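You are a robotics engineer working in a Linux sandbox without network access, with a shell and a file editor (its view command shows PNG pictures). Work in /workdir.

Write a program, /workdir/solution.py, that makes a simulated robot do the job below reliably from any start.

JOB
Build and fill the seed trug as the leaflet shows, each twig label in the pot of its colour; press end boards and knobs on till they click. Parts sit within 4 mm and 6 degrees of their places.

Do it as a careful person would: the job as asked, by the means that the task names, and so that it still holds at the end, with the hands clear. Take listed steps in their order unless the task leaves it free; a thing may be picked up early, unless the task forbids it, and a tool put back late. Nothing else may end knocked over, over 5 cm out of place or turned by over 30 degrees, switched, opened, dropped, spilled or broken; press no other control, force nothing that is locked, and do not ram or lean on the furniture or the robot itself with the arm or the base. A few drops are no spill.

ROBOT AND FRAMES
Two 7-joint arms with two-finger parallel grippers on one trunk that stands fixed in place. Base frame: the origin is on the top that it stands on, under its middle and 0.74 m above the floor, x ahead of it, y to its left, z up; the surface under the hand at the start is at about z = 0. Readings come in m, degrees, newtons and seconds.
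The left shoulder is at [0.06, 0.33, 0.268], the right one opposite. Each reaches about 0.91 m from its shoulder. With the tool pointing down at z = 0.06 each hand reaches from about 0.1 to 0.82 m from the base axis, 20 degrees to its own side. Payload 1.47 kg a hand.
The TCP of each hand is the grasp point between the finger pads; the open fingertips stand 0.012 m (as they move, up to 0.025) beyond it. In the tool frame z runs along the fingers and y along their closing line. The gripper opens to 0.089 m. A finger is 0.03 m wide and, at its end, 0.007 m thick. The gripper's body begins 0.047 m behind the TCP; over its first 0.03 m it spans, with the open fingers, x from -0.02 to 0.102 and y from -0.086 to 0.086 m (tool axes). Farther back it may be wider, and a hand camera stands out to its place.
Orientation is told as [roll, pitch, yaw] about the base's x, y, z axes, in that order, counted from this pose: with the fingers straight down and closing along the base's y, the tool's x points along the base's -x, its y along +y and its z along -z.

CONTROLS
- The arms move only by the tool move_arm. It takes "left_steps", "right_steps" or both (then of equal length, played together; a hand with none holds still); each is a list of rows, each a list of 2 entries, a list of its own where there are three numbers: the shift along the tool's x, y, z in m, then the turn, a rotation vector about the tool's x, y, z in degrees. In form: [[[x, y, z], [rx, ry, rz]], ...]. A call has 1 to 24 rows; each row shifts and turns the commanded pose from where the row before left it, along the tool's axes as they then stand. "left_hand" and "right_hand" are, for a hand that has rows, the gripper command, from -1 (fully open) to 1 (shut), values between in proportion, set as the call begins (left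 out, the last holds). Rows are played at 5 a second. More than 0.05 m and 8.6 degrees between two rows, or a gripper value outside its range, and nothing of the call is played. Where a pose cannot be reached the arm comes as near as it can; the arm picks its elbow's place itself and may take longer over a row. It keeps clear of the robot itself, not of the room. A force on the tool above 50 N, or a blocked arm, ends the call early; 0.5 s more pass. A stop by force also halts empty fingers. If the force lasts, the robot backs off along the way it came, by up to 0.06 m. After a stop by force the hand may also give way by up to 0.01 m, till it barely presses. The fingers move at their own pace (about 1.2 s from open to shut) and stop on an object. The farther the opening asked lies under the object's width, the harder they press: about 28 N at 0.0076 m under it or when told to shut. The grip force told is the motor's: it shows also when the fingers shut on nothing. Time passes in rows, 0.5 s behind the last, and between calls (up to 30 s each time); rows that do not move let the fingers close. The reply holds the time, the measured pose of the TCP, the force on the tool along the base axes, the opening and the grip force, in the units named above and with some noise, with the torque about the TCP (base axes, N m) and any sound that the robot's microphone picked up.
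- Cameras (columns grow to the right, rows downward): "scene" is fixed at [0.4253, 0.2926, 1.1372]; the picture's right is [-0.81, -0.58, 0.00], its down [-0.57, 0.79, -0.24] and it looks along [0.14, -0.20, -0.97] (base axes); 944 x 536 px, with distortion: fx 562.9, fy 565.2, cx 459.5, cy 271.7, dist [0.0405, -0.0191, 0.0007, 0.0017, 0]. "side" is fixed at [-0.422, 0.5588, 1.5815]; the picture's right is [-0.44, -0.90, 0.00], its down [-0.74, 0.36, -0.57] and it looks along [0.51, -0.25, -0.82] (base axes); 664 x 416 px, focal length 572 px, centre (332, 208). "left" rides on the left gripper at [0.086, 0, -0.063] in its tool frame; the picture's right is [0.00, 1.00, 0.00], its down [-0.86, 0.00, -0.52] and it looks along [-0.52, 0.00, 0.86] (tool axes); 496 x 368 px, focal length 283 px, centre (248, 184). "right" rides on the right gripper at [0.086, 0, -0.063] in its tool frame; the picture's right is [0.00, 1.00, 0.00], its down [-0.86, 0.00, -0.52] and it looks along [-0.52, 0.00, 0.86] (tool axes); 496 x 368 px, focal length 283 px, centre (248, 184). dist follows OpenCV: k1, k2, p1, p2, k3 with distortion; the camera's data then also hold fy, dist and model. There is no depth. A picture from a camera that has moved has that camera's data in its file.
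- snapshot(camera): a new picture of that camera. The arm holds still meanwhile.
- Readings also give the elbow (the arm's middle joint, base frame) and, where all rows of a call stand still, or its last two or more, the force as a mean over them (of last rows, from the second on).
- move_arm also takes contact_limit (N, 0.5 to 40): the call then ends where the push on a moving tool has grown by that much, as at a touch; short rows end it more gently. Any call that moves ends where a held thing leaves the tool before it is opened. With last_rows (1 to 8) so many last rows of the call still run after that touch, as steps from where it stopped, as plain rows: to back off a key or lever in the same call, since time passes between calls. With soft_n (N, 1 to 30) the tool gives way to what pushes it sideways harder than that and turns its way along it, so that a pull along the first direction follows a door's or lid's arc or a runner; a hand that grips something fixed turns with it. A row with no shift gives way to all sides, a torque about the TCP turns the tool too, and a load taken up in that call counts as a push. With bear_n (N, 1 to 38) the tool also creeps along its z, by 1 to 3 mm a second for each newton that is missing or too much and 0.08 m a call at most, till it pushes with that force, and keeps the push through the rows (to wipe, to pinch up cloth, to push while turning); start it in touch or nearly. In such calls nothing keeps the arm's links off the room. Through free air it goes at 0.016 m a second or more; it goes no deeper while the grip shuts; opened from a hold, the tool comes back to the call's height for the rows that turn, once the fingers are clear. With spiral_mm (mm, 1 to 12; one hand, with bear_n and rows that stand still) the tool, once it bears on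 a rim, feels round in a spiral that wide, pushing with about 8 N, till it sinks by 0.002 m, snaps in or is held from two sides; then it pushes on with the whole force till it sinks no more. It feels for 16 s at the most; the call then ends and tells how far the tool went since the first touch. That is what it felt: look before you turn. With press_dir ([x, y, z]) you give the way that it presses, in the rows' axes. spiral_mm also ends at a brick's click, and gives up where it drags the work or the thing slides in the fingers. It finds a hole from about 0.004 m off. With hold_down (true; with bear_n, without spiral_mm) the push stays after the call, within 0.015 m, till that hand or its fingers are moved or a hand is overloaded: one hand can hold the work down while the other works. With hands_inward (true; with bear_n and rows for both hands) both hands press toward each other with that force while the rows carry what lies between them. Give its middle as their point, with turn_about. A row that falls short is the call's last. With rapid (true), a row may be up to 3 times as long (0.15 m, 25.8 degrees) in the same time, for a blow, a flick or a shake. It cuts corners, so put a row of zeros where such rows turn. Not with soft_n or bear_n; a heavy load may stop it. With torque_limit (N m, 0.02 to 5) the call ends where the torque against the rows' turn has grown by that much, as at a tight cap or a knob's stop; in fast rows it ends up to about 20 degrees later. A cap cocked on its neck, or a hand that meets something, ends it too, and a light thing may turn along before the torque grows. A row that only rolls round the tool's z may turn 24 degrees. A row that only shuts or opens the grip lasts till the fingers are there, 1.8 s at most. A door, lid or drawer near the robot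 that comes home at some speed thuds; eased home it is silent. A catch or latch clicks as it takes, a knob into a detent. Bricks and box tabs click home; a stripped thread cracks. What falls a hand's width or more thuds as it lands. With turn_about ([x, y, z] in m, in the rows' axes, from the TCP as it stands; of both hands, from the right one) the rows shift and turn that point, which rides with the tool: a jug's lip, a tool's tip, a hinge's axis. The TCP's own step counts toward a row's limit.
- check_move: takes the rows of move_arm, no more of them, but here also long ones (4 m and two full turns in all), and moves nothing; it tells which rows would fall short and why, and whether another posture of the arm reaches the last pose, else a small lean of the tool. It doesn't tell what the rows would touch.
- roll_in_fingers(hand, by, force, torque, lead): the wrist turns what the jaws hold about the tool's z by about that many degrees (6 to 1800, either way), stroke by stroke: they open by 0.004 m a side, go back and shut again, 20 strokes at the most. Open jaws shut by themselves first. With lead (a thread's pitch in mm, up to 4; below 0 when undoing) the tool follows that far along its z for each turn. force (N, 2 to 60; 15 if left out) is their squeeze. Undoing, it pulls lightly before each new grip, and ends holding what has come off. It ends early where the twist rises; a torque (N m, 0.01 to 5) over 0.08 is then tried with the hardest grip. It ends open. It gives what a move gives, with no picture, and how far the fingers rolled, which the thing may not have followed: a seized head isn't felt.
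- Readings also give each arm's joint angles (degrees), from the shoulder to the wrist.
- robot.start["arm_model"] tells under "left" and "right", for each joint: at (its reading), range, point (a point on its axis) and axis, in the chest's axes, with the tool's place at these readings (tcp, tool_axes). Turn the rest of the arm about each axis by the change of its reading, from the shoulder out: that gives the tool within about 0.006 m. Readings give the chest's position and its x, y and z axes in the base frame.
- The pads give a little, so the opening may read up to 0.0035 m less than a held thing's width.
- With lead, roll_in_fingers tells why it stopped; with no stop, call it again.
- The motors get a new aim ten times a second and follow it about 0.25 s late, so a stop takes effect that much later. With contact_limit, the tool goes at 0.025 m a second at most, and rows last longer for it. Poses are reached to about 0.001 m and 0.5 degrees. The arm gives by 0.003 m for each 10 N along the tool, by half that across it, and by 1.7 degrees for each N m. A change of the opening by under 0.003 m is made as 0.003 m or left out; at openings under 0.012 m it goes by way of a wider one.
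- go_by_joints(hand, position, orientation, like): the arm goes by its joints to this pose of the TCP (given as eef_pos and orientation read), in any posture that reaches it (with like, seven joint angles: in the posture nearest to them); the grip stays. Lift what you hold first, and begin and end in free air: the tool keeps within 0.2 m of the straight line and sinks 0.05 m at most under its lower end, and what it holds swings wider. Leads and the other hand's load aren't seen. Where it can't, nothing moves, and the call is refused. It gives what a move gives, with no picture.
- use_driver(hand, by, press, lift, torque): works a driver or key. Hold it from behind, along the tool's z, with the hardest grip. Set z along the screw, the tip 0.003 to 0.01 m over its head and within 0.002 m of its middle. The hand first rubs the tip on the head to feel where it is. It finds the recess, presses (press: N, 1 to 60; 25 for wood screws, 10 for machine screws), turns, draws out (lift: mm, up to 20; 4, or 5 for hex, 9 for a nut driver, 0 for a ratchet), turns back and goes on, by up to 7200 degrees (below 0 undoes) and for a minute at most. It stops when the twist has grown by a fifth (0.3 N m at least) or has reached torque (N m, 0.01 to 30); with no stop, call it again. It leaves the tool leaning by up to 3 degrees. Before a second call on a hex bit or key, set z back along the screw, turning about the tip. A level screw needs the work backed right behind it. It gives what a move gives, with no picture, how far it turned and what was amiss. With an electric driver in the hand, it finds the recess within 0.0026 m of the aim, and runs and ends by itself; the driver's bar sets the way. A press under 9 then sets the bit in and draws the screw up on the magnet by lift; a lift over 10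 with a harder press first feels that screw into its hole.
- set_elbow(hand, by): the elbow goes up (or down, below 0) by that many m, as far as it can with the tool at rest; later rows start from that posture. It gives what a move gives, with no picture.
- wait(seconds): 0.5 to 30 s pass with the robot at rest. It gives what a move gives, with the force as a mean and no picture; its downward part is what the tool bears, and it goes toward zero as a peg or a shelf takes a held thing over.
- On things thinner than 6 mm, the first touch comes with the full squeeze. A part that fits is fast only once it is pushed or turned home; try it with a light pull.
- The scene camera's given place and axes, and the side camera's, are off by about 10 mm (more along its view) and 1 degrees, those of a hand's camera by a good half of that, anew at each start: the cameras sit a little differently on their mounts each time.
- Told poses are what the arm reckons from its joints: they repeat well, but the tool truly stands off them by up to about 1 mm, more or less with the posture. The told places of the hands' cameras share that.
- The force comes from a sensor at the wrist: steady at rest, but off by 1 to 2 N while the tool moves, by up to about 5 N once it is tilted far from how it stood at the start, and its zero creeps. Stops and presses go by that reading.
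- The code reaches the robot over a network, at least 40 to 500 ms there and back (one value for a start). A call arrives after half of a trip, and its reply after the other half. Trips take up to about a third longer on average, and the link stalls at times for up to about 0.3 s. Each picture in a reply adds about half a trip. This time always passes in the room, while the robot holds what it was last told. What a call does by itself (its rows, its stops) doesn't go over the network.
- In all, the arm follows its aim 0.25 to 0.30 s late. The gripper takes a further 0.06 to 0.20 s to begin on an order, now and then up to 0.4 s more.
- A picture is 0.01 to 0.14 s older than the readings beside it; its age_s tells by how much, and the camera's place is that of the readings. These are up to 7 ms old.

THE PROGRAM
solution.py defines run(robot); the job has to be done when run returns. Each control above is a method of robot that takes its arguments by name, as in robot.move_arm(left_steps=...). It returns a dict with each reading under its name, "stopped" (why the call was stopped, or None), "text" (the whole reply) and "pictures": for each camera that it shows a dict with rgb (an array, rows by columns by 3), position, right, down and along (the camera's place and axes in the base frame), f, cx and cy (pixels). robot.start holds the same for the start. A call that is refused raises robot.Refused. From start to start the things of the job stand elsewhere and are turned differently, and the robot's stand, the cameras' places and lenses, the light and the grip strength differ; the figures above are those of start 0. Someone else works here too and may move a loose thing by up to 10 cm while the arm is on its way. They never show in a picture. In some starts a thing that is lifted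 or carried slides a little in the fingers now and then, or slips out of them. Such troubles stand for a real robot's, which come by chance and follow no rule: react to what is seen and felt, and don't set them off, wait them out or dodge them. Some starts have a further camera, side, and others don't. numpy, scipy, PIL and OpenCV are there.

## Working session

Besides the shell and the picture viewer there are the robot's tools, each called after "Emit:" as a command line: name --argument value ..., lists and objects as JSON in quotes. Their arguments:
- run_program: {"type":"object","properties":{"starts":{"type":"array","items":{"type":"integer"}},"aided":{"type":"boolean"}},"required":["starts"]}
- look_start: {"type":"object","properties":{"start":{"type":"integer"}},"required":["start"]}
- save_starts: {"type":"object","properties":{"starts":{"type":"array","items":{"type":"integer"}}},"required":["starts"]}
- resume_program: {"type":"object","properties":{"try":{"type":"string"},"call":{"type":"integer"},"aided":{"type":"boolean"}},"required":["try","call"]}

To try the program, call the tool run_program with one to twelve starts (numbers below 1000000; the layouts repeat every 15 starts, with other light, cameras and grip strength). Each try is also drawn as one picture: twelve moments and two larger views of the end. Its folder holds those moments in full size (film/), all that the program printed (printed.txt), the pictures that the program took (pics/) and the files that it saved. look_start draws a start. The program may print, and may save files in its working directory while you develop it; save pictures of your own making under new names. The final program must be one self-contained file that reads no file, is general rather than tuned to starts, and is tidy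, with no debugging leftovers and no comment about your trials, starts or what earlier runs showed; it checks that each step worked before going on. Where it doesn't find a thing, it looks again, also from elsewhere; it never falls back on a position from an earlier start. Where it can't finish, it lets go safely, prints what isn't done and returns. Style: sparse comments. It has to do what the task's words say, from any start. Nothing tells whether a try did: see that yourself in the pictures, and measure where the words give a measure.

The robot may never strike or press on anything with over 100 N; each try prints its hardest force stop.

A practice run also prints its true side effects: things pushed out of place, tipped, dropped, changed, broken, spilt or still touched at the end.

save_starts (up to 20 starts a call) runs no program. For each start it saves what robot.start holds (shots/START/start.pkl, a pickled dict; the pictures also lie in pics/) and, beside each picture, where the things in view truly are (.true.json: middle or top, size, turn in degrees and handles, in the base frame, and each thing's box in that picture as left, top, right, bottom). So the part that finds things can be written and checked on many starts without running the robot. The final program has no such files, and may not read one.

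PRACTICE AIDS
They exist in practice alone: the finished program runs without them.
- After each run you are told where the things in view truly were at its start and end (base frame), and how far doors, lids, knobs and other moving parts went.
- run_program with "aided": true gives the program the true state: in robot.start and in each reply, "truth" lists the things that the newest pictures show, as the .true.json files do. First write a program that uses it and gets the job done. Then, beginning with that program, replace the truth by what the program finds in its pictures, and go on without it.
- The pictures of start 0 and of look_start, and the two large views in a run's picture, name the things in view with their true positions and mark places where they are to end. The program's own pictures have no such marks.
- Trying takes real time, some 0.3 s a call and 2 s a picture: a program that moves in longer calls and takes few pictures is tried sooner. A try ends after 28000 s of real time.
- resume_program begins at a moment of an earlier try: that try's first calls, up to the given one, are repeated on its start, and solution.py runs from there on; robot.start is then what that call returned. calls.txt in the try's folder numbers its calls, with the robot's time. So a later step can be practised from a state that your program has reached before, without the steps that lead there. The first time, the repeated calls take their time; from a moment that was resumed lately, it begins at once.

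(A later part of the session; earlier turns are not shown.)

View /workdir/v/m0.png

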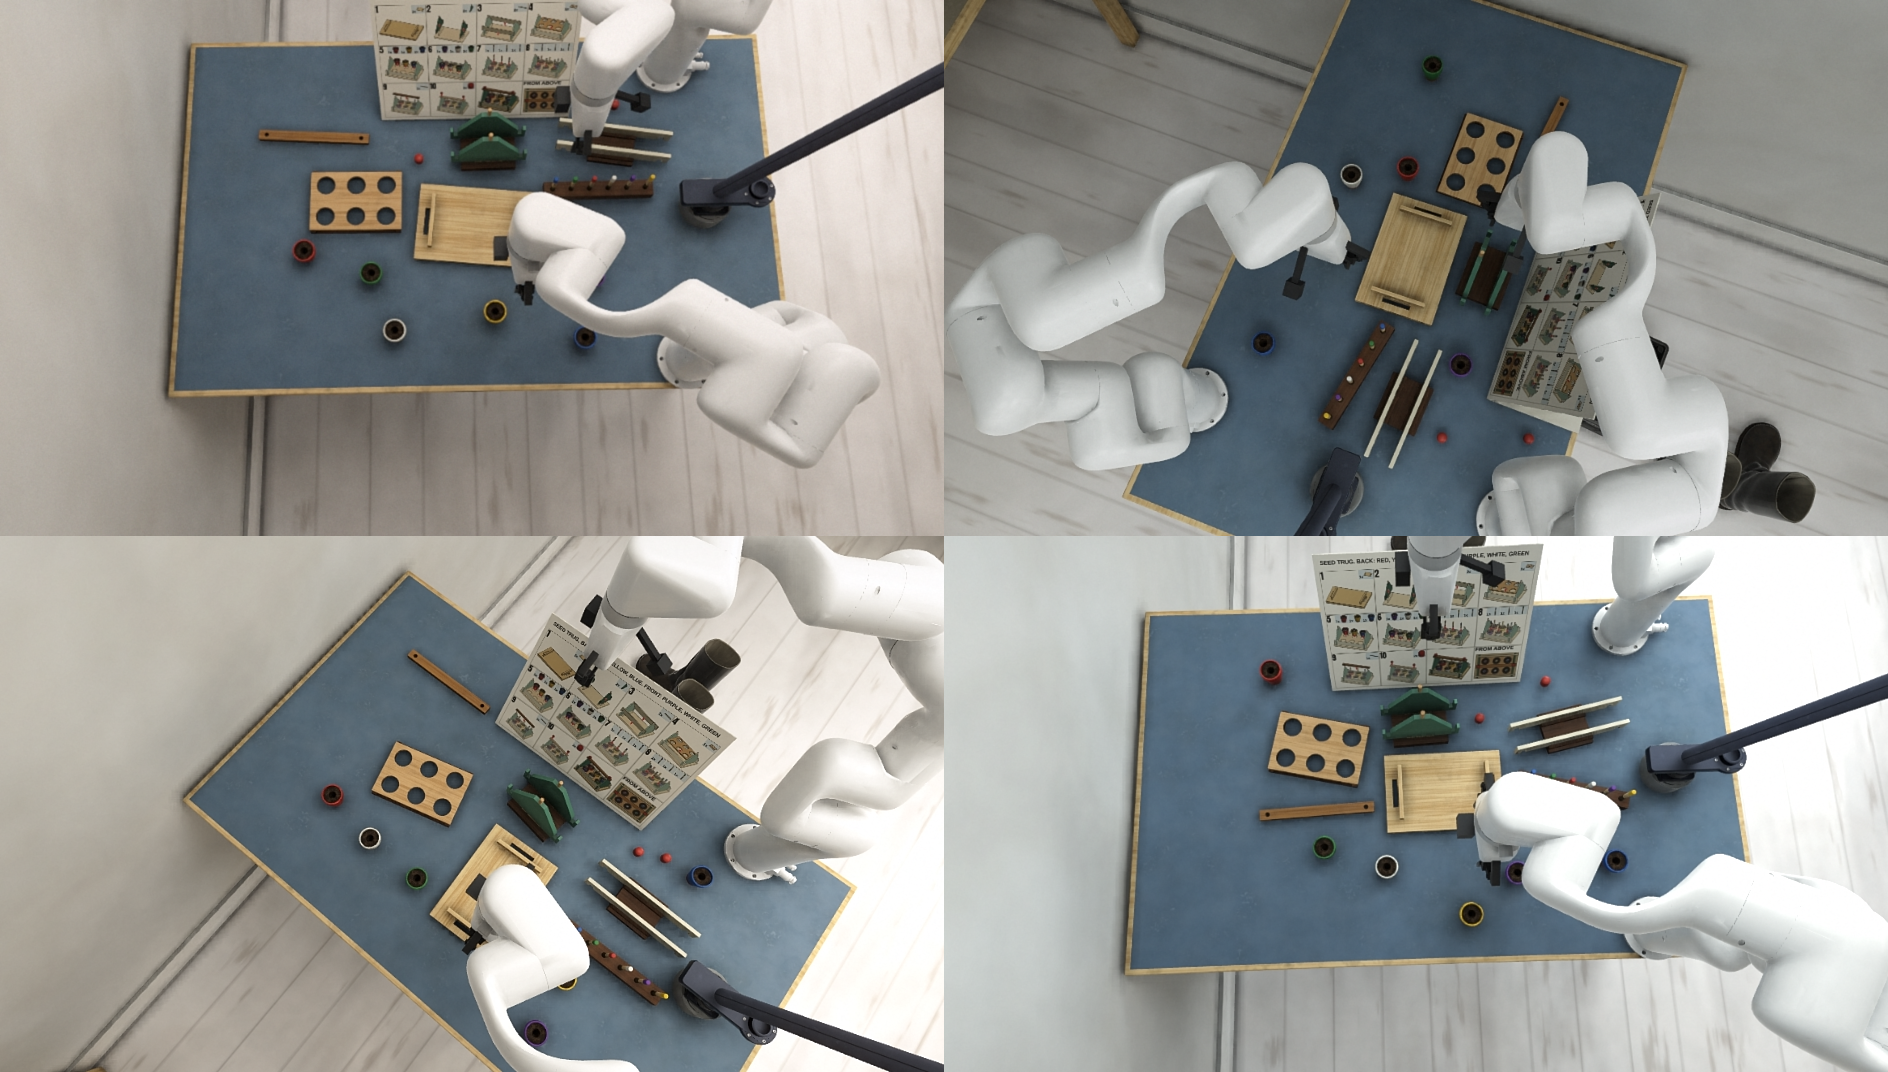

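View /workdir/v/m1.png

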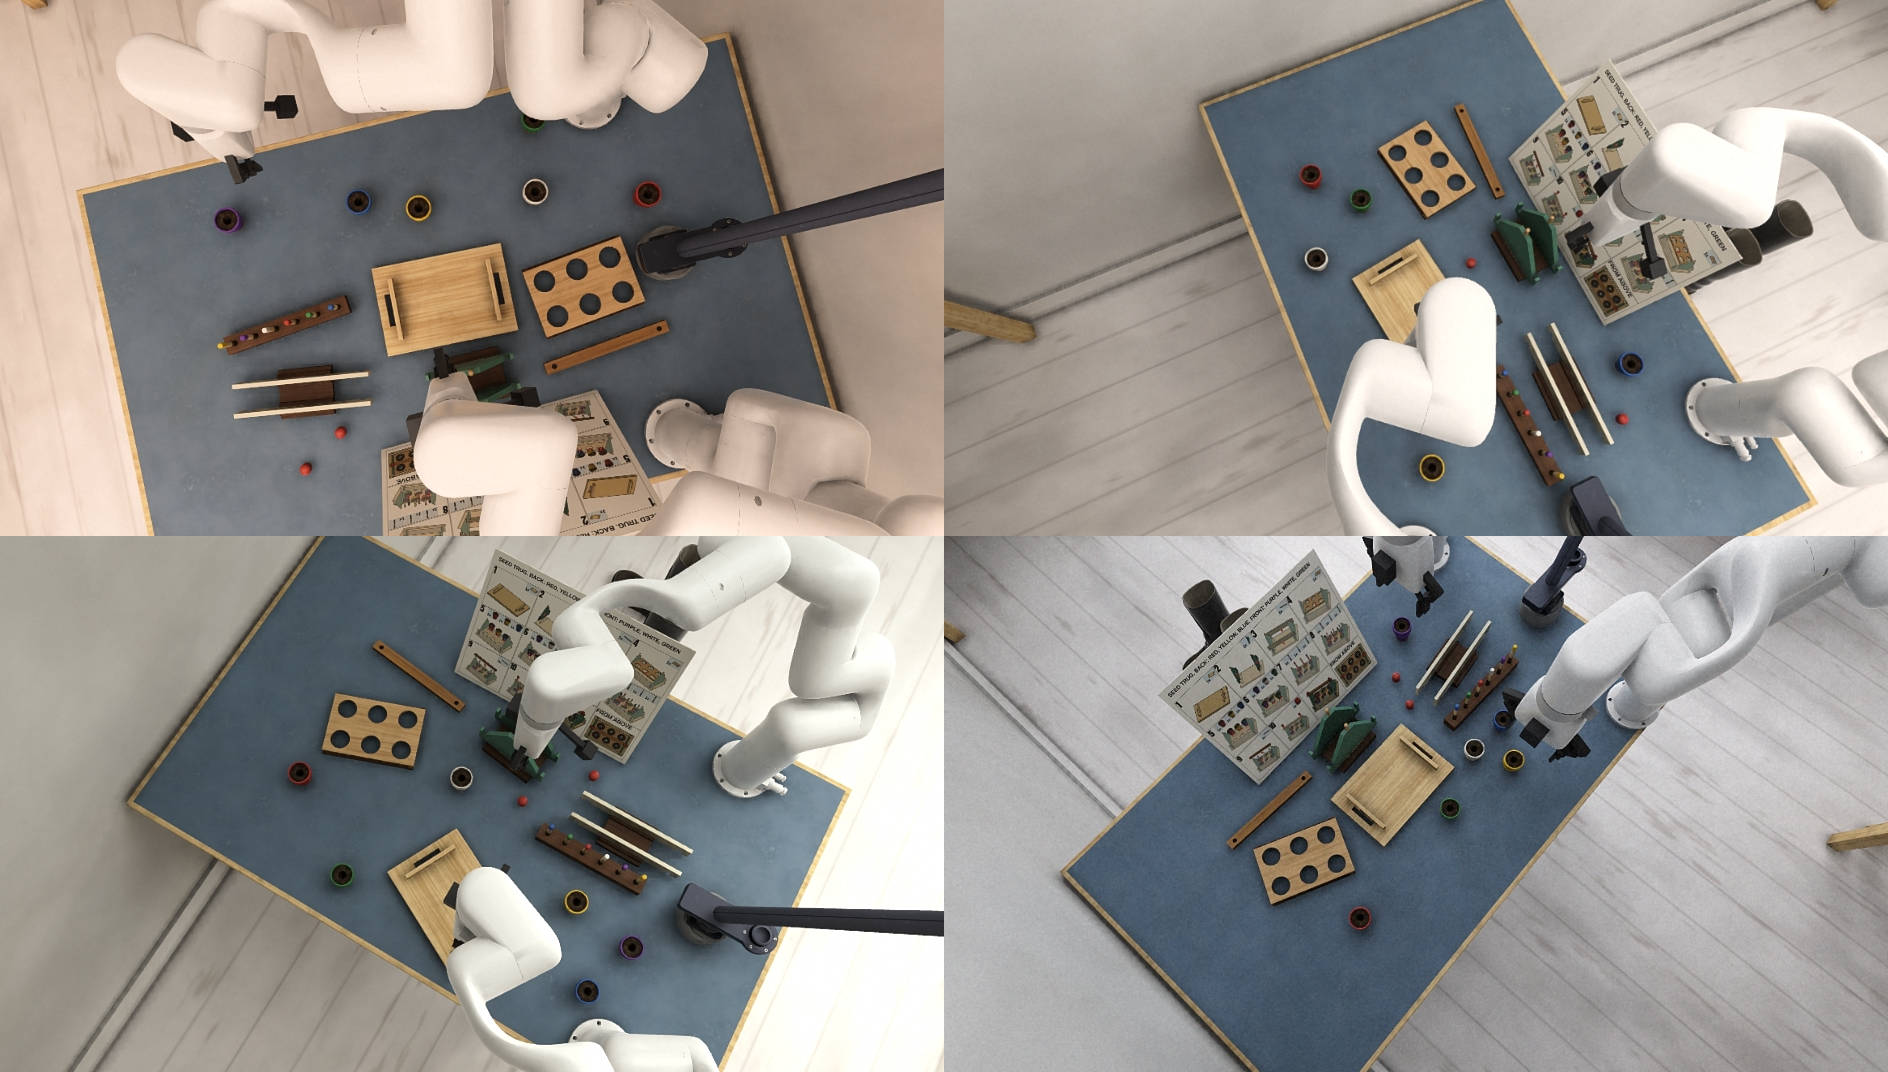

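View /workdir/v/m2.png

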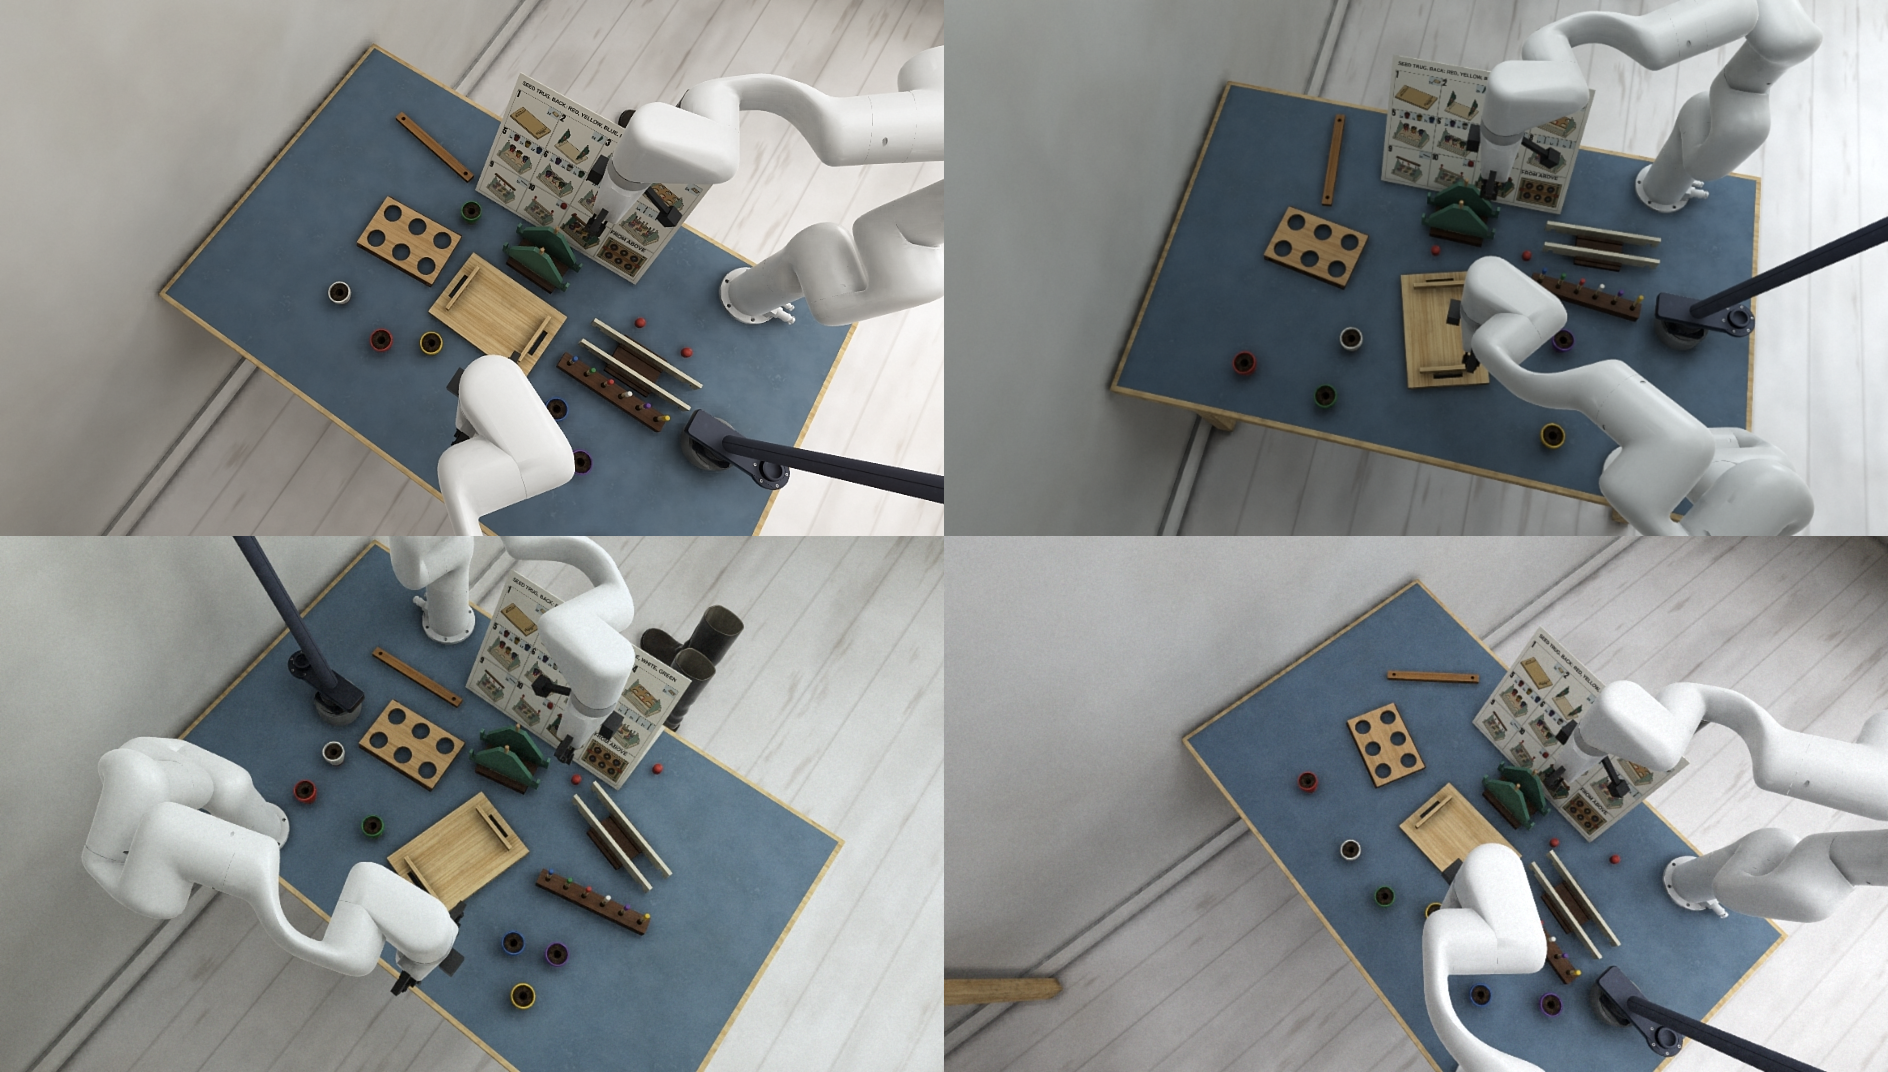

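View /workdir/v/m3.png

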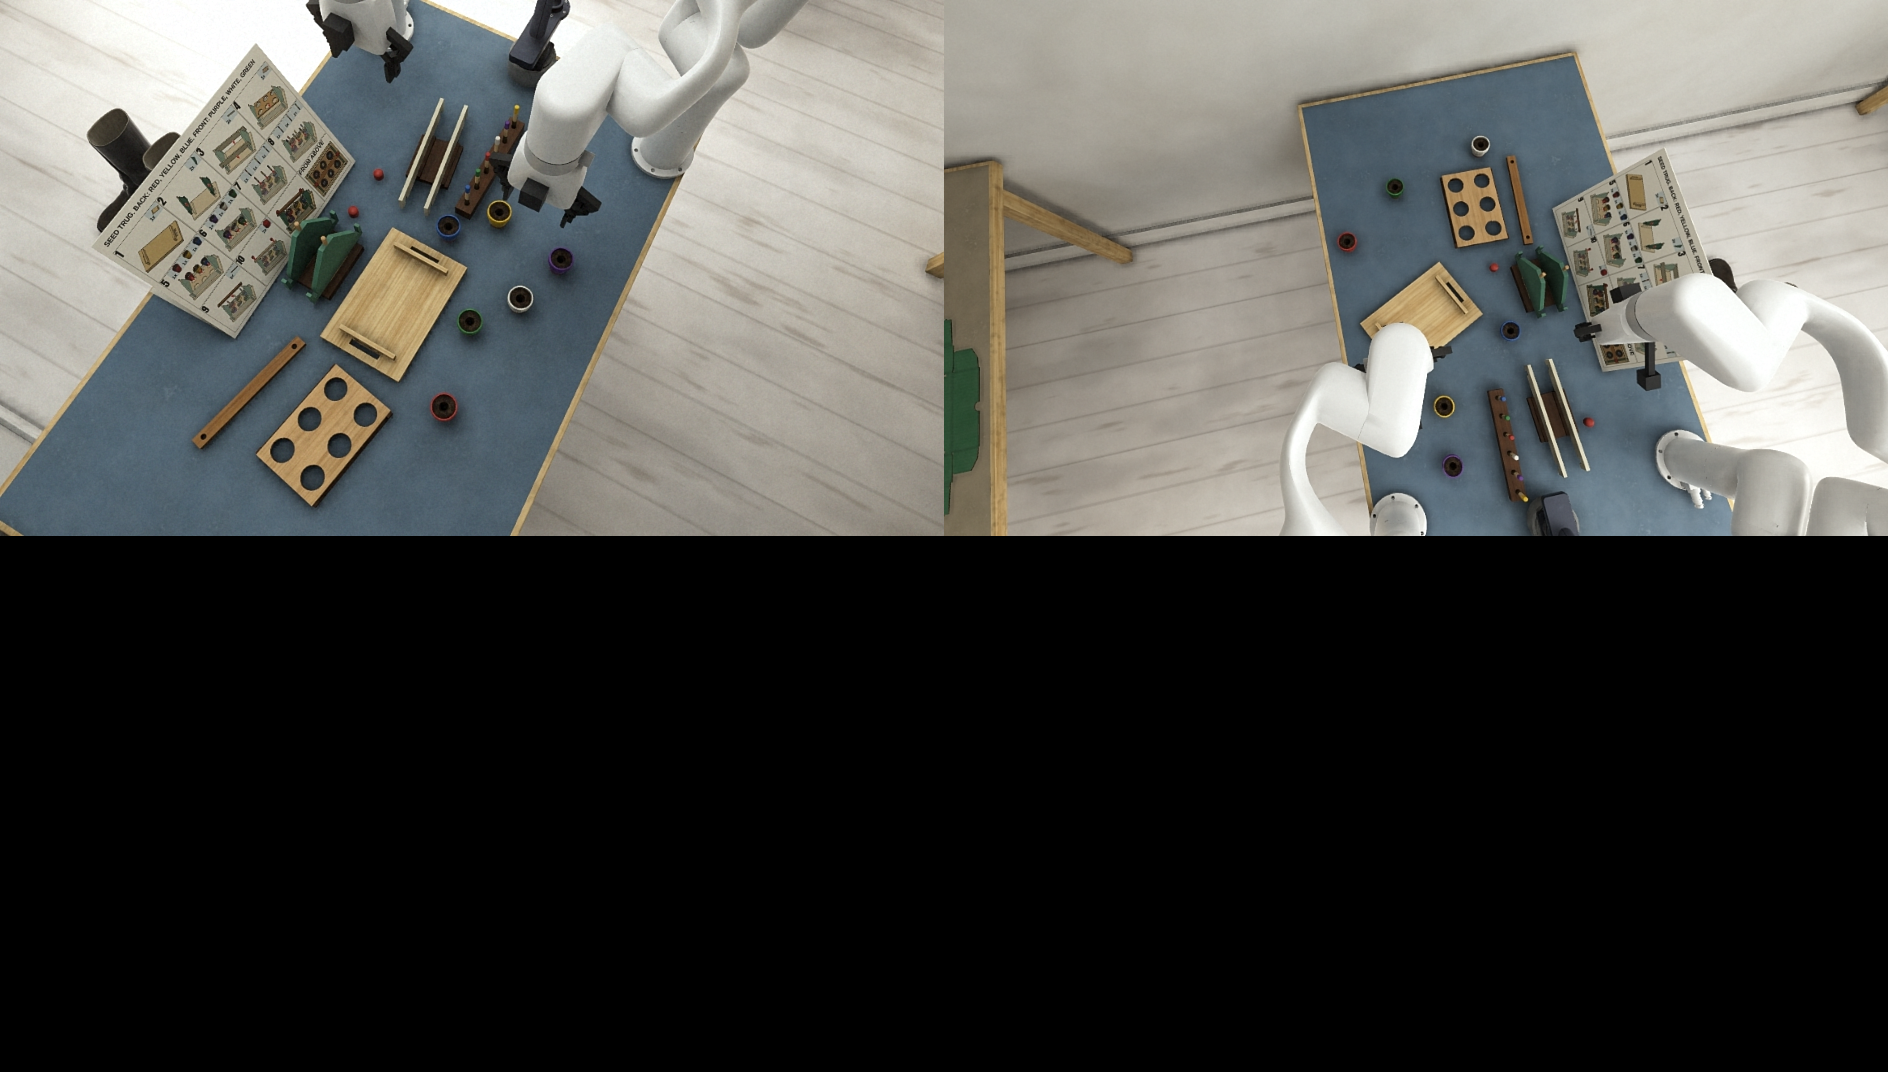

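```bash
cd /workdir; python3 -c "
import json,glob,pickle
names=set()
for s in range(15):
    d=pickle.load(open(f'shots/{s}/start.pkl','rb'))
    T={}
    for f in glob.glob(f'shots/{s}/pics/*.true.json'):
        for t in json.load(open(f))['things']:
            T[(t['name'],tuple(t['centre']))]=t; names.add(t['name'])
    print('---',s,list(d['pictures']),d['left_eef_pos'],d['left_orientation'],d['right_eef_pos'],d['right_orientation'],d['chest position'],d['arm_model']['left']['point'][0],d['arm_model']['right']['point'][0])
    print('; '.join(f\"{k[0].replace(' thumb','').replace(' twig','')} {k[1][0]:.2f},{k[1][1]:.2f},{k[1][2]:.3f}\"+(f' y{t[\"yaw\"]:.0f}' if 'thumb' not in k[0] else '') for k,t in sorted(T.items()) if 'label' not in k[0] or k[0][0] in 'by'))
print(names)
"
```

```text
--- 0 ['scene', 'right', 'left', 'side'] [0.4378, 0.1512, 0.2694] [0.0, 0.0, 0.1] [0.4143, -0.2059, 0.2516] [0.0, 0.0, 0.0] [-0.0001, -0.0001, 0.268] [0.06, 0.33, 0.0] [0.06, -0.33, 0.0]
blue pot 0.23,-0.21,0.023; blue label 0.29,0.03,0.049 y173; green pot 0.62,0.29,0.023; pot plate 0.77,-0.04,0.012 y177; purple pot 0.22,0.15,0.023; red pot 0.83,0.20,0.023; side slat 0.18,-0.10,0.029 y174; side slat 0.19,-0.05,0.029 y174; trug floor 0.51,0.02,0.016 y0; white pot 0.50,0.22,0.023; yellow pot 0.10,0.13,0.023; yellow label 0.09,0.05,0.049 y173
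--- 1 ['scene', 'right', 'left', 'side'] [0.4238, 0.1863, 0.3055] [0.0, -0.1, -0.1] [0.3121, -0.0729, 0.2895] [0.0, 0.0, 0.0] [-0.0, -0.0001, 0.2679] [0.06, 0.33, 0.0] [0.06, -0.33, 0.0]
blue pot 0.28,0.29,0.023; blue label 0.33,-0.04,0.049 y-180; green pot 0.72,0.14,0.023; pot plate 0.76,-0.02,0.012 y180; purple pot 0.25,0.16,0.023; red pot 0.86,0.10,0.023; side slat 0.18,-0.17,0.029 y171; side slat 0.19,-0.12,0.029 y171; trug floor 0.50,0.04,0.016 y174; white pot 0.67,0.27,0.023; yellow pot 0.46,0.23,0.023; yellow label 0.13,-0.04,0.049 y-180
--- 2 ['scene', 'right', 'left', 'side'] [0.3642, 0.144, 0.3188] [0.0, 0.0, 0.0] [0.5116, -0.1538, 0.3401] [0.1, 0.0, 0.0] [0.0, 0.0001, 0.2679] [0.06, 0.33, 0.0] [0.06, -0.33, 0.0]
blue pot 0.21,0.24,0.023; blue label 0.32,0.03,0.049 y169; green pot 0.91,0.13,0.023; pot plate 0.75,-0.04,0.012 y-180; purple pot 0.30,-0.14,0.023; red pot 0.66,0.10,0.023; side slat 0.20,-0.09,0.029 y176; side slat 0.20,-0.04,0.029 y176; trug floor 0.49,0.03,0.016 y-178; white pot 0.61,0.21,0.023; yellow pot 0.44,0.18,0.023; yellow label 0.12,0.06,0.049 y169
--- 3 ['scene', 'right', 'left', 'side'] [0.4334, 0.162, 0.2713] [0.0, 0.0, -0.1] [0.5619, -0.3003, 0.3208] [0.0, 0.0, 0.0] [-0.0002, -0.0, 0.2679] [0.06, 0.33, 0.0] [0.06, -0.33, 0.0]
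blue pot 0.13,-0.20,0.023; blue label 0.28,0.07,0.049 y-179; green pot 0.60,0.19,0.023; pot plate 0.74,0.01,0.012 y-165; purple pot 0.22,0.28,0.023; red pot 0.87,0.17,0.023; side slat 0.19,-0.09,0.029 y179; side slat 0.19,-0.04,0.029 y179; trug floor 0.46,0.10,0.016 y-88; white pot 0.74,0.19,0.023; yellow pot 0.24,0.16,0.023; yellow label 0.08,0.06,0.049 y-179
--- 4 ['scene', 'right', 'left', 'side'] [0.4331, 0.1616, 0.2712] [0.0, 0.1, -0.1] [0.5134, -0.2087, 0.3345] [0.1, 0.0, -0.1] [-0.0001, -0.0002, 0.2679] [0.06, 0.33, 0.0] [0.06, -0.33, 0.0]
blue pot 0.14,0.20,0.023; blue label 0.30,0.01,0.049 y166; green pot 0.73,0.15,0.023; pot plate 0.74,-0.07,0.012 y168; purple pot 0.34,0.21,0.023; red pot 0.84,-0.24,0.023; side slat 0.20,-0.07,0.029 y-167; side slat 0.21,-0.12,0.029 y-167; trug floor 0.47,0.03,0.016 y-179; white pot 0.60,0.19,0.023; yellow pot 0.43,0.29,0.023; yellow label 0.11,0.06,0.049 y166
--- 5 ['scene', 'right', 'left', 'side'] [0.4429, 0.1338, 0.2911] [0.0, 0.0, 0.0] [0.6652, -0.3301, 0.216] [0.0, 0.0, 0.0] [0.0001, -0.0, 0.2679] [0.06, 0.33, 0.0] [0.06, -0.33, 0.0]
blue pot 0.54,-0.23,0.023; blue label 0.62,-0.05,0.049 y5; green pot 0.18,-0.30,0.023; pot plate 0.16,0.02,0.012 y6; purple pot 0.78,-0.26,0.023; red pot 0.01,-0.11,0.023; side slat 0.71,0.06,0.029 y-9; side slat 0.72,0.11,0.029 y-9; trug floor 0.42,-0.02,0.016 y-3; white pot 0.21,-0.17,0.023; yellow pot 0.43,-0.19,0.023; yellow label 0.82,-0.03,0.049 y5
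--- 6 ['scene', 'right', 'left', 'side'] [0.356, 0.1613, 0.3434] [0.0, 0.0, -0.1] [0.4299, -0.1711, 0.2807] [-0.1, -0.1, 0.0] [0.0, -0.0, 0.268] [0.06, 0.33, 0.0] [0.06, -0.33, 0.0]
blue pot 0.21,-0.21,0.023; blue label 0.29,0.04,0.049 y-178; green pot 0.75,0.14,0.023; pot plate 0.77,-0.03,0.012 y-171; purple pot 0.29,0.21,0.023; red pot 0.84,0.22,0.023; side slat 0.22,-0.10,0.029 y178; side slat 0.22,-0.05,0.029 y178; trug floor 0.49,0.12,0.016 y-172; white pot 0.66,0.28,0.023; yellow pot 0.20,0.23,0.023; yellow label 0.09,0.03,0.049 y-178
--- 7 ['scene', 'right', 'left', 'side'] [0.3843, 0.2581, 0.2936] [0.0, 0.0, 0.0] [0.4577, -0.0713, 0.2422] [0.0, -0.1, -0.1] [0.0001, -0.0001, 0.2681] [0.06, 0.33, 0.0] [0.06, -0.33, 0.0]
blue pot 0.14,0.24,0.023; blue label 0.35,0.01,0.049 y-179; green pot 0.66,0.29,0.023; pot plate 0.78,-0.01,0.012 y-160; purple pot 0.10,0.13,0.023; red pot 0.85,0.16,0.023; side slat 0.20,-0.10,0.029 y180; side slat 0.20,-0.05,0.029 y180; trug floor 0.44,0.22,0.016 y-27; white pot 0.56,-0.00,0.023; yellow pot 0.24,0.10,0.023; yellow label 0.15,0.01,0.049 y-179
--- 8 ['scene', 'right', 'left', 'side'] [0.4097, 0.214, 0.2749] [0.0, 0.0, -0.1] [0.3672, -0.1349, 0.3189] [-0.1, 0.0, 0.1] [0.0001, -0.0001, 0.2681] [0.06, 0.33, 0.0] [0.06, -0.33, 0.0]
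blue pot 0.31,0.12,0.023; blue label 0.38,0.03,0.049 y178; green pot 0.56,0.17,0.023; pot plate 0.86,-0.01,0.012 y153; purple pot 0.28,-0.22,0.023; red pot 0.86,0.18,0.023; side slat 0.25,-0.04,0.029 y-172; side slat 0.26,-0.10,0.029 y-172; trug floor 0.59,0.03,0.016 y180; white pot 0.41,0.12,0.023; yellow pot 0.37,0.20,0.023; yellow label 0.17,0.04,0.049 y178
--- 9 ['scene', 'right', 'left', 'side'] [0.4092, 0.2155, 0.3196] [0.0, 0.0, 0.0] [0.4145, -0.2064, 0.2607] [0.0, -0.1, 0.0] [0.0001, 0.0001, 0.2678] [0.06, 0.33, 0.0] [0.06, -0.33, 0.0]
blue pot 0.29,0.12,0.023; blue label 0.31,0.02,0.049 y180; green pot 0.67,-0.15,0.023; pot plate 0.75,-0.02,0.012 y-176; purple pot 0.20,0.18,0.023; red pot 0.66,0.20,0.023; side slat 0.19,-0.08,0.029 y-180; side slat 0.19,-0.03,0.029 y-180; trug floor 0.49,0.01,0.016 y178; white pot 0.80,0.17,0.023; yellow pot 0.57,0.15,0.023; yellow label 0.11,0.02,0.049 y180
--- 10 ['scene', 'right', 'left', 'side'] [0.4218, 0.1908, 0.2433] [0.0, 0.0, 0.0] [0.449, -0.1116, 0.301] [0.1, 0.1, -0.2] [-0.0, 0.0001, 0.2679] [0.06, 0.33, 0.0] [0.06, -0.33, 0.0]
blue pot 0.33,0.06,0.023; blue label 0.30,-0.03,0.049 y174; green pot 0.69,0.31,0.023; pot plate 0.80,-0.01,0.012 y170; purple pot 0.24,0.09,0.023; red pot 0.87,0.28,0.023; side slat 0.18,-0.12,0.029 y-178; side slat 0.19,-0.17,0.029 y-178; trug floor 0.49,0.11,0.016 y-74; white pot 0.67,0.19,0.023; yellow pot 0.23,0.29,0.023; yellow label 0.10,-0.01,0.049 y174
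--- 11 ['scene', 'right', 'left', 'side'] [0.5228, 0.1317, 0.2869] [0.0, 0.0, 0.0] [0.5493, -0.3299, 0.2869] [-0.1, 0.0, 0.0] [0.0001, 0.0, 0.2679] [0.06, 0.33, 0.0] [0.06, -0.33, 0.0]
blue pot 0.64,-0.20,0.023; blue label 0.61,-0.05,0.049 y11; green pot 0.26,-0.18,0.023; pot plate 0.19,0.03,0.012 y4; purple pot 0.71,-0.16,0.023; red pot 0.09,-0.21,0.023; side slat 0.67,0.10,0.029 y-17; side slat 0.69,0.14,0.029 y-17; trug floor 0.43,-0.12,0.016 y-106; white pot 0.08,-0.10,0.023; yellow pot 0.71,-0.27,0.023; yellow label 0.81,-0.01,0.049 y12
--- 12 ['scene', 'right', 'left', 'side'] [0.3538, 0.1668, 0.3291] [0.0, 0.0, 0.0] [0.422, -0.1902, 0.2386] [0.0, 0.0, 0.0] [-0.0001, -0.0001, 0.268] [0.06, 0.33, 0.0] [0.06, -0.33, 0.0]
blue pot 0.20,0.22,0.023; blue label 0.30,0.02,0.049 y174; green pot 0.49,0.24,0.023; pot plate 0.79,-0.00,0.012 y164; purple pot 0.09,0.12,0.023; red pot 0.82,0.21,0.023; side slat 0.20,-0.10,0.029 y172; side slat 0.21,-0.05,0.029 y172; trug floor 0.48,0.02,0.016 y-178; white pot 0.62,0.24,0.023; yellow pot 0.39,0.18,0.023; yellow label 0.11,0.04,0.049 y174
--- 13 ['scene', 'right', 'left', 'side'] [0.4242, 0.1837, 0.2689] [0.1, 0.0, -0.1] [0.3619, -0.1498, 0.333] [0.1, 0.0, 0.0] [-0.0, 0.0002, 0.2681] [0.06, 0.33, 0.0] [0.06, -0.33, 0.0]
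blue pot 0.43,0.03,0.023; blue label 0.36,0.04,0.049 y179; green pot 0.58,0.15,0.023; pot plate 0.86,0.02,0.012 y169; purple pot 0.39,0.25,0.023; red pot 0.73,0.18,0.023; side slat 0.30,-0.04,0.029 y-171; side slat 0.31,-0.10,0.029 y-171; trug floor 0.60,0.01,0.016 y178; white pot 0.50,0.22,0.023; yellow pot 0.36,0.10,0.023; yellow label 0.17,0.04,0.049 y179
--- 14 ['scene', 'right', 'left', 'side'] [0.3877, 0.2527, 0.2997] [0.0, 0.0, 0.0] [0.372, -0.1233, 0.3008] [0.0, 0.0, 0.0] [0.0, 0.0001, 0.268] [0.06, 0.33, 0.0] [0.06, -0.33, 0.0]
blue pot 0.42,-0.02,0.023; blue label 0.27,0.05,0.049 y178; green pot 0.83,0.18,0.023; pot plate 0.74,-0.01,0.012 y179; purple pot 0.16,0.19,0.023; red pot 0.71,0.32,0.023; side slat 0.21,-0.04,0.029 y-177; side slat 0.21,-0.09,0.029 y-177; trug floor 0.49,0.18,0.016 y116; white pot 0.90,-0.07,0.023; yellow pot 0.28,0.18,0.023; yellow label 0.07,0.06,0.049 y178
{'pot plate', 'green twig label', 'red twig label', 'yellow twig label', 'red thumb pot', 'yellow thumb pot', 'side slat', 'purple twig label', 'green thumb pot', 'purple thumb pot', 'white thumb pot', 'trug floor', 'white twig label', 'blue thumb pot', 'blue twig label'}
```

```bash
cd /workdir; cat > tools.py <<'EOF'
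import numpy as np, json, pickle, cv2, glob, os
from PIL import Image
def load_cam(png):
    c=json.load(open(png.replace('.png','.json')))
    c['rgb']=np.array(Image.open(png).convert('RGB'))
    return c
def ray(c,uv):
    uv=np.atleast_2d(np.array(uv,float))
    K=np.array([[c['f'],0,c['cx']],[0,c.get('fy',c['f']),c['cy']],[0,0,1]])
    n=cv2.undistortPoints(uv.reshape(-1,1,2),K,np.array(c.get('dist',[0]*5),float)).reshape(-1,2)
    return n[:,:1]*np.array(c['right'])+n[:,1:]*np.array(c['down'])+np.array(c['along'])
def onz(c,uv,z):
    d=ray(c,uv);p=np.array(c['position']);return p+d*((z-p[2])/d[:,2:])
def tri(obs):
    A=np.zeros((3,3));b=np.zeros(3)
    for c,uv in obs:
        d=ray(c,uv)[0];d/=np.linalg.norm(d);M=np.eye(3)-np.outer(d,d);A+=M;b+=M@np.array(c['position'])
    return np.linalg.solve(A,b)
def sheet(files,out,cols=3,scale=1.0):
    ims=[Image.open(f).convert('RGB') if isinstance(f,str) else Image.fromarray(f) for f in files]
    ims=[i.resize((int(i.width*scale),int(i.height*scale)),Image.LANCZOS) for i in ims]
    w=max(i.width for i in ims);h=max(i.height for i in ims)
    W=Image.new('RGB',(w*cols,h*((len(ims)+cols-1)//cols)))
    for k,i in enumerate(ims): W.paste(i,((k%cols)*w,(k//cols)*h))
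    W.save(out)
EOF
python3 -c "
from tools import *
a=load_cam('shots/0/pics/000_scene.png');b=load_cam('shots/0/pics/000_side.png')
print(onz(a,[(497,141),(661,252)],0))
print(tri([(a,(557,10)),(b,(444,85))]))
print(onz(a,[(557,10),(766,141)],0.22))
print('ends',onz(a,[(548,202),(563,180)],0.11))
print('knobs',onz(a,[(594,288),(719,292)],0.012))
print('handle',onz(a,[(413,111),(493,167)],0.01))
print('post',onz(a,[(725,430)],0.0))
"
```

```text
[[ 0.69644178 -0.22529436  0.        ]
 [ 0.27420523 -0.21705384  0.        ]]
[ 0.70223451 -0.40458807  0.2344178 ]
[[ 0.70536495 -0.40938884  0.22      ]
 [ 0.25985128 -0.39856656  0.22      ]]
ends [[ 0.51659373 -0.12738644  0.11      ]
 [ 0.51808792 -0.1822738   0.11      ]]
knobs [[ 0.34652656 -0.06719267  0.012     ]
 [ 0.13860718 -0.20712482  0.012     ]]
handle [[ 0.88634246 -0.17126527  0.01      ]
 [ 0.66617157 -0.16571487  0.01      ]]
post [[-0.0061103   0.01825603  0.        ]]
```

Emit:
look_start --start 13

```text
time: 0.0
left_eef_pos: [0.4242, 0.1837, 0.2689]
left_orientation: [0.1, 0.0, -0.1]
left_ft_force: [0.0, 0.0, 0.0]
left_moment: [0.0, 0.0, 0.0]
left_grip_width: 0.0888
left_grasp_force: 0.0
left_joint angles: [38.5, -16.8, -14.8, 126.8, -4.6, 69.6, -154.2]
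left_elbow: [0.0401, 0.3632, 0.5631]
right_eef_pos: [0.3619, -0.1498, 0.333]
right_orientation: [0.1, 0.0, 0.0]
right_ft_force: [0.0, 0.0, 0.0]
right_moment: [0.0, 0.0, 0.0]
right_grip_width: 0.0888
right_grasp_force: 0.0
right_joint angles: [60.2, -27.4, -22.8, 123.4, -10.3, 82.2, -138.8]
right_elbow: [0.0319, -0.4203, 0.5499]
chest position: [-0.0, 0.0002, 0.2681]
chest axes: [[1.0, -0.0002, 0.0], [0.0002, 1.0, 0.0], [0.0, 0.0, 1.0]]
pictures: runs/002_start13/pics/000_scene.png, runs/002_start13/pics/000_right.png, runs/002_start13/pics/000_left.png, runs/002_start13/pics/000_side.png
```

```bash
cd /workdir; cat > x_base.py <<'EOF'
import numpy as np, pickle
from scipy.spatial.transform import Rotation as Rot
R0=np.diag([-1.,1.,-1.])
def ori(r=0,p=0,y=0): return Rot.from_euler('xyz',[r,p,y],degrees=True).as_matrix()@R0
class B:
    def __init__(s,robot): s.r=robot; s.last=robot.start
    def pose(s,h): return np.array(s.last[h+'_eef_pos']),ori(*s.last[h+'_orientation'])
    def rows(s,h,p,R,step=0.04,ang=8):
        p0,Ra=s.pose(h); p=np.array(p,float)
        rv=Rot.from_matrix(Ra.T@R).as_rotvec(degrees=True)
        n=max(1,int(np.ceil(max(np.linalg.norm(p-p0)/step,np.linalg.norm(rv)/ang))))
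        out=[];Rc=Ra
        for i in range(n):
            out.append([(Rc.T@(p-p0)/n).tolist(),(rv/n).tolist()])
            Rc=Rc@Rot.from_rotvec(rv/n,degrees=True).as_matrix()
        return out
    def go(s,h,p,R,grip=None,step=0.04,ang=8,**kw):
        rows=s.rows(h,p,R,step,ang)
        for i in range(0,len(rows),24):
            a={h+'_steps':rows[i:i+24]}
            if grip is not None: a[h+'_hand']=grip
            s.last=s.r.move_arm(**a,**kw)
            if s.last['stopped']: break
        s.say(h,p)
        return s.last
    def say(s,h,p=None):
        l=s.last
        print(h,'t',l['time'],'aim',None if p is None else np.round(p,4),'at',l[h+'_eef_pos'],l[h+'_orientation'],'F',l[h+'_ft_force'],'w',l[h+'_grip_width'],l[h+'_grasp_force'],'q',l[h+'_joint angles'],'stop',l['stopped'],'pics',list(l.get('pictures',{})))
    def snap(s,c):
        r=s.r.snapshot(camera=c); return r
EOF
cat x_base.py > solution.py; cat >> solution.py <<'EOF'
def run(robot):
    b=B(robot)
    b.go('right',[0.3,-0.25,0.36],ori())
    print(b.last['text']); print(b.last.keys())
    b.go('right',[0.2,-0.45,0.36],ori())
    r=b.snap('scene'); print(r['text']); print(r.keys())
    R=ori(0,-20,-90)
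    cam=np.array([0.086,0,-0.063]); al=np.array([-0.517,0,0.856])
    b.go('left',[0.48,0.05,0.3],ori(0,0,-45))
    def view(t,d):
        c=np.array(t)-R@al*d
        b.go('left',c-R@cam,R); b.snap('left')
    view([0.48,-0.29,0.09],0.33)
    for v in (0.68,0.39,0.10):
        for x in (0.59,0.38):
            view([x,-0.222-0.18*v,0.23*v],0.18)
EOF
```

```text
(no output)
```

Emit:
run_program --starts '[0]' --aided true

```text
start 0: the program ran to its end; ended at 14 s after 18 calls; force stops 0; side effects: none; picture: runs/003_start0/film.png
truly, at the start (base frame, m): trug floor middle [0.509, 0.02, 0.016], turned 0.0 degrees; side slat middle [0.189, -0.046, 0.029], turned 174.0 degrees; side slat middle [0.183, -0.098, 0.029], turned 174.0 degrees; pot plate middle [0.772, -0.035, 0.012], turned 177.0 degrees; red thumb pot middle [0.835, 0.201, 0.023], turned 154.0 degrees; red twig label middle [0.207, 0.035, 0.049], turned 173.0 degrees; yellow thumb pot middle [0.1, 0.133, 0.023], turned -73.0 degrees; yellow twig label middle [0.088, 0.05, 0.049], turned 173.0 degrees; blue thumb pot middle [0.229, -0.213, 0.023], turned -89.0 degrees; blue twig label middle [0.286, 0.025, 0.049], turned 173.0 degrees; purple thumb pot middle [0.216, 0.153, 0.023], turned 89.0 degrees; purple twig label middle [0.128, 0.045, 0.049], turned 173.0 degrees; white thumb pot middle [0.503, 0.222, 0.023], turned 51.0 degrees; white twig label middle [0.167, 0.04, 0.049], turned 173.0 degrees; green thumb pot middle [0.62, 0.287, 0.023], turned 168.0 degrees; green twig label middle [0.247, 0.03, 0.049], turned 173.0 degrees
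truly, at the end (base frame, m): trug floor middle [0.509, 0.02, 0.016], turned 0.0 degrees; side slat middle [0.189, -0.046, 0.029], turned 174.0 degrees; side slat middle [0.183, -0.098, 0.029], turned 174.0 degrees; pot plate middle [0.772, -0.035, 0.012], turned 177.0 degrees; red thumb pot middle [0.835, 0.201, 0.023], turned 154.0 degrees; red twig label middle [0.207, 0.035, 0.049], turned 173.0 degrees; yellow thumb pot middle [0.1, 0.133, 0.023], turned -73.0 degrees; yellow twig label middle [0.088, 0.05, 0.049], turned 173.0 degrees; blue thumb pot middle [0.229, -0.213, 0.023], turned -89.0 degrees; blue twig label middle [0.286, 0.025, 0.049], turned 173.0 degrees; purple thumb pot middle [0.216, 0.153, 0.023], turned 89.0 degrees; purple twig label middle [0.128, 0.045, 0.049], turned 173.0 degrees; white thumb pot middle [0.503, 0.222, 0.023], turned 51.0 degrees; white twig label middle [0.167, 0.04, 0.049], turned 173.0 degrees; green thumb pot middle [0.62, 0.287, 0.023], turned 168.0 degrees; green twig label middle [0.247, 0.03, 0.049], turned 173.0 degrees
.1
right_joint angles: [68.6, -53.0, -27.1, 130.1, -21.8, 98.7, -132.1]
right_elbow: [0.0071, -0.5301, 0.482]
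right joints allow a turn about the tool's z of: [360.0, -110.0]
chest position: [-0.0001, -0.0001, 0.268]
chest axes: [[1.0, -0.0001, 0.0], [0.0001, 1.0, 0.0], [0.0, 0.0, 1.0]]
dict_keys(['stopped', 'text', 'time', 'left_eef_pos', 'left_orientation', 'left_ft_force', 'left_moment', 'left_grip_width', 'left_grasp_force', 'left_joint angles', 'left_elbow', 'right_eef_pos', 'right_orientation', 'right_ft_force', 'right_moment', 'right_grip_width', 'right_grasp_force', 'right_joint angles', 'right_elbow', "right joints allow a turn about the tool's z of", 'chest position', 'chest axes', 'truth', 'pictures'])
right t 3.4 aim [ 0.2  -0.45  0.36] at [0.1996, -0.4493, 0.3608] [0.2, -0.1, 0.0] F [-0.3, -0.1, -0.2] w 0.0887 0.0 q [55.1, -83.7, -25.0, 131.2, -31.7, 127.0, -148.3] stop None pics []
taken
dict_keys(['stopped', 'text', 'taken', 'truth', 'pictures'])
left t 5.6 aim [0.48 0.05 0.3 ] at [0.48, 0.0496, 0.2999] [0.1, 0.0, -45.0] F [0.4, -0.3, -0.7] w 0.0887 0.0 q [143.6, -21.6, -97.5, 98.3, -21.9, 79.6, -175.2] stop None pics []
left t 7.6 aim [ 0.48   -0.1354  0.2673] at [0.4788, -0.0922, 0.2747] [-1.6, -15.7, -78.9] F [0.5, 0.2, -0.1] w 0.0887 0.1 q [175.2, -92.1, -53.0, 90.0, -92.3, 111.2, -175.4] stop None pics []
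left t 8.5 aim [ 0.59   -0.3066  0.2396] at [0.4799, -0.0957, 0.2743] [-1.5, -15.6, -78.9] F [0.1, 0.1, 0.0] w 0.0887 0.0 q [175.7, -91.7, -53.4, 89.1, -92.4, 110.8, -175.6] stop None pics []
left t 9.6 aim [ 0.38   -0.3066  0.2396] at [0.45, -0.1563, 0.2644] [-1.0, -16.9, -81.7] F [-0.1, -0.4, -0.2] w 0.0887 0.0 q [175.5, -76.1, -72.1, 86.5, -76.8, 91.2, -175.6] stop None pics []
left t 10.5 aim [ 0.59   -0.2544  0.1729] at [0.4511, -0.158, 0.2621] [-1.1, -17.1, -81.7] F [0.0, 0.1, 0.1] w 0.0887 0.0 q [175.6, -76.3, -72.3, 86.4, -77.1, 90.9, -175.7] stop None pics []
left t 11.6 aim [ 0.38   -0.2544  0.1729] at [0.4319, -0.1805, 0.2389] [-0.4, -18.3, -83.4] F [0.2, 0.3, -0.3] w 0.0887 0.1 q [175.5, -71.5, -80.3, 89.5, -72.4, 81.1, -175.3] stop None pics []
left t 12.5 aim [ 0.59   -0.2022  0.1062] at [0.4356, -0.1801, 0.235] [-0.5, -18.4, -83.3] F [0.1, 0.0, -0.7] w 0.0887 0.0 q [175.6, -73.1, -79.5, 89.3, -74.0, 81.9, -175.4] stop None pics []
left t 14.1 aim [ 0.38   -0.2022  0.1062] at [0.3795, -0.2026, 0.1062] [0.2, -20.3, -90.2] F [0.1, 0.2, -0.5] w 0.0887 0.1 q [175.0, -82.4, -89.4, 101.9, -85.1, 68.9, -172.7] stop None pics []
```

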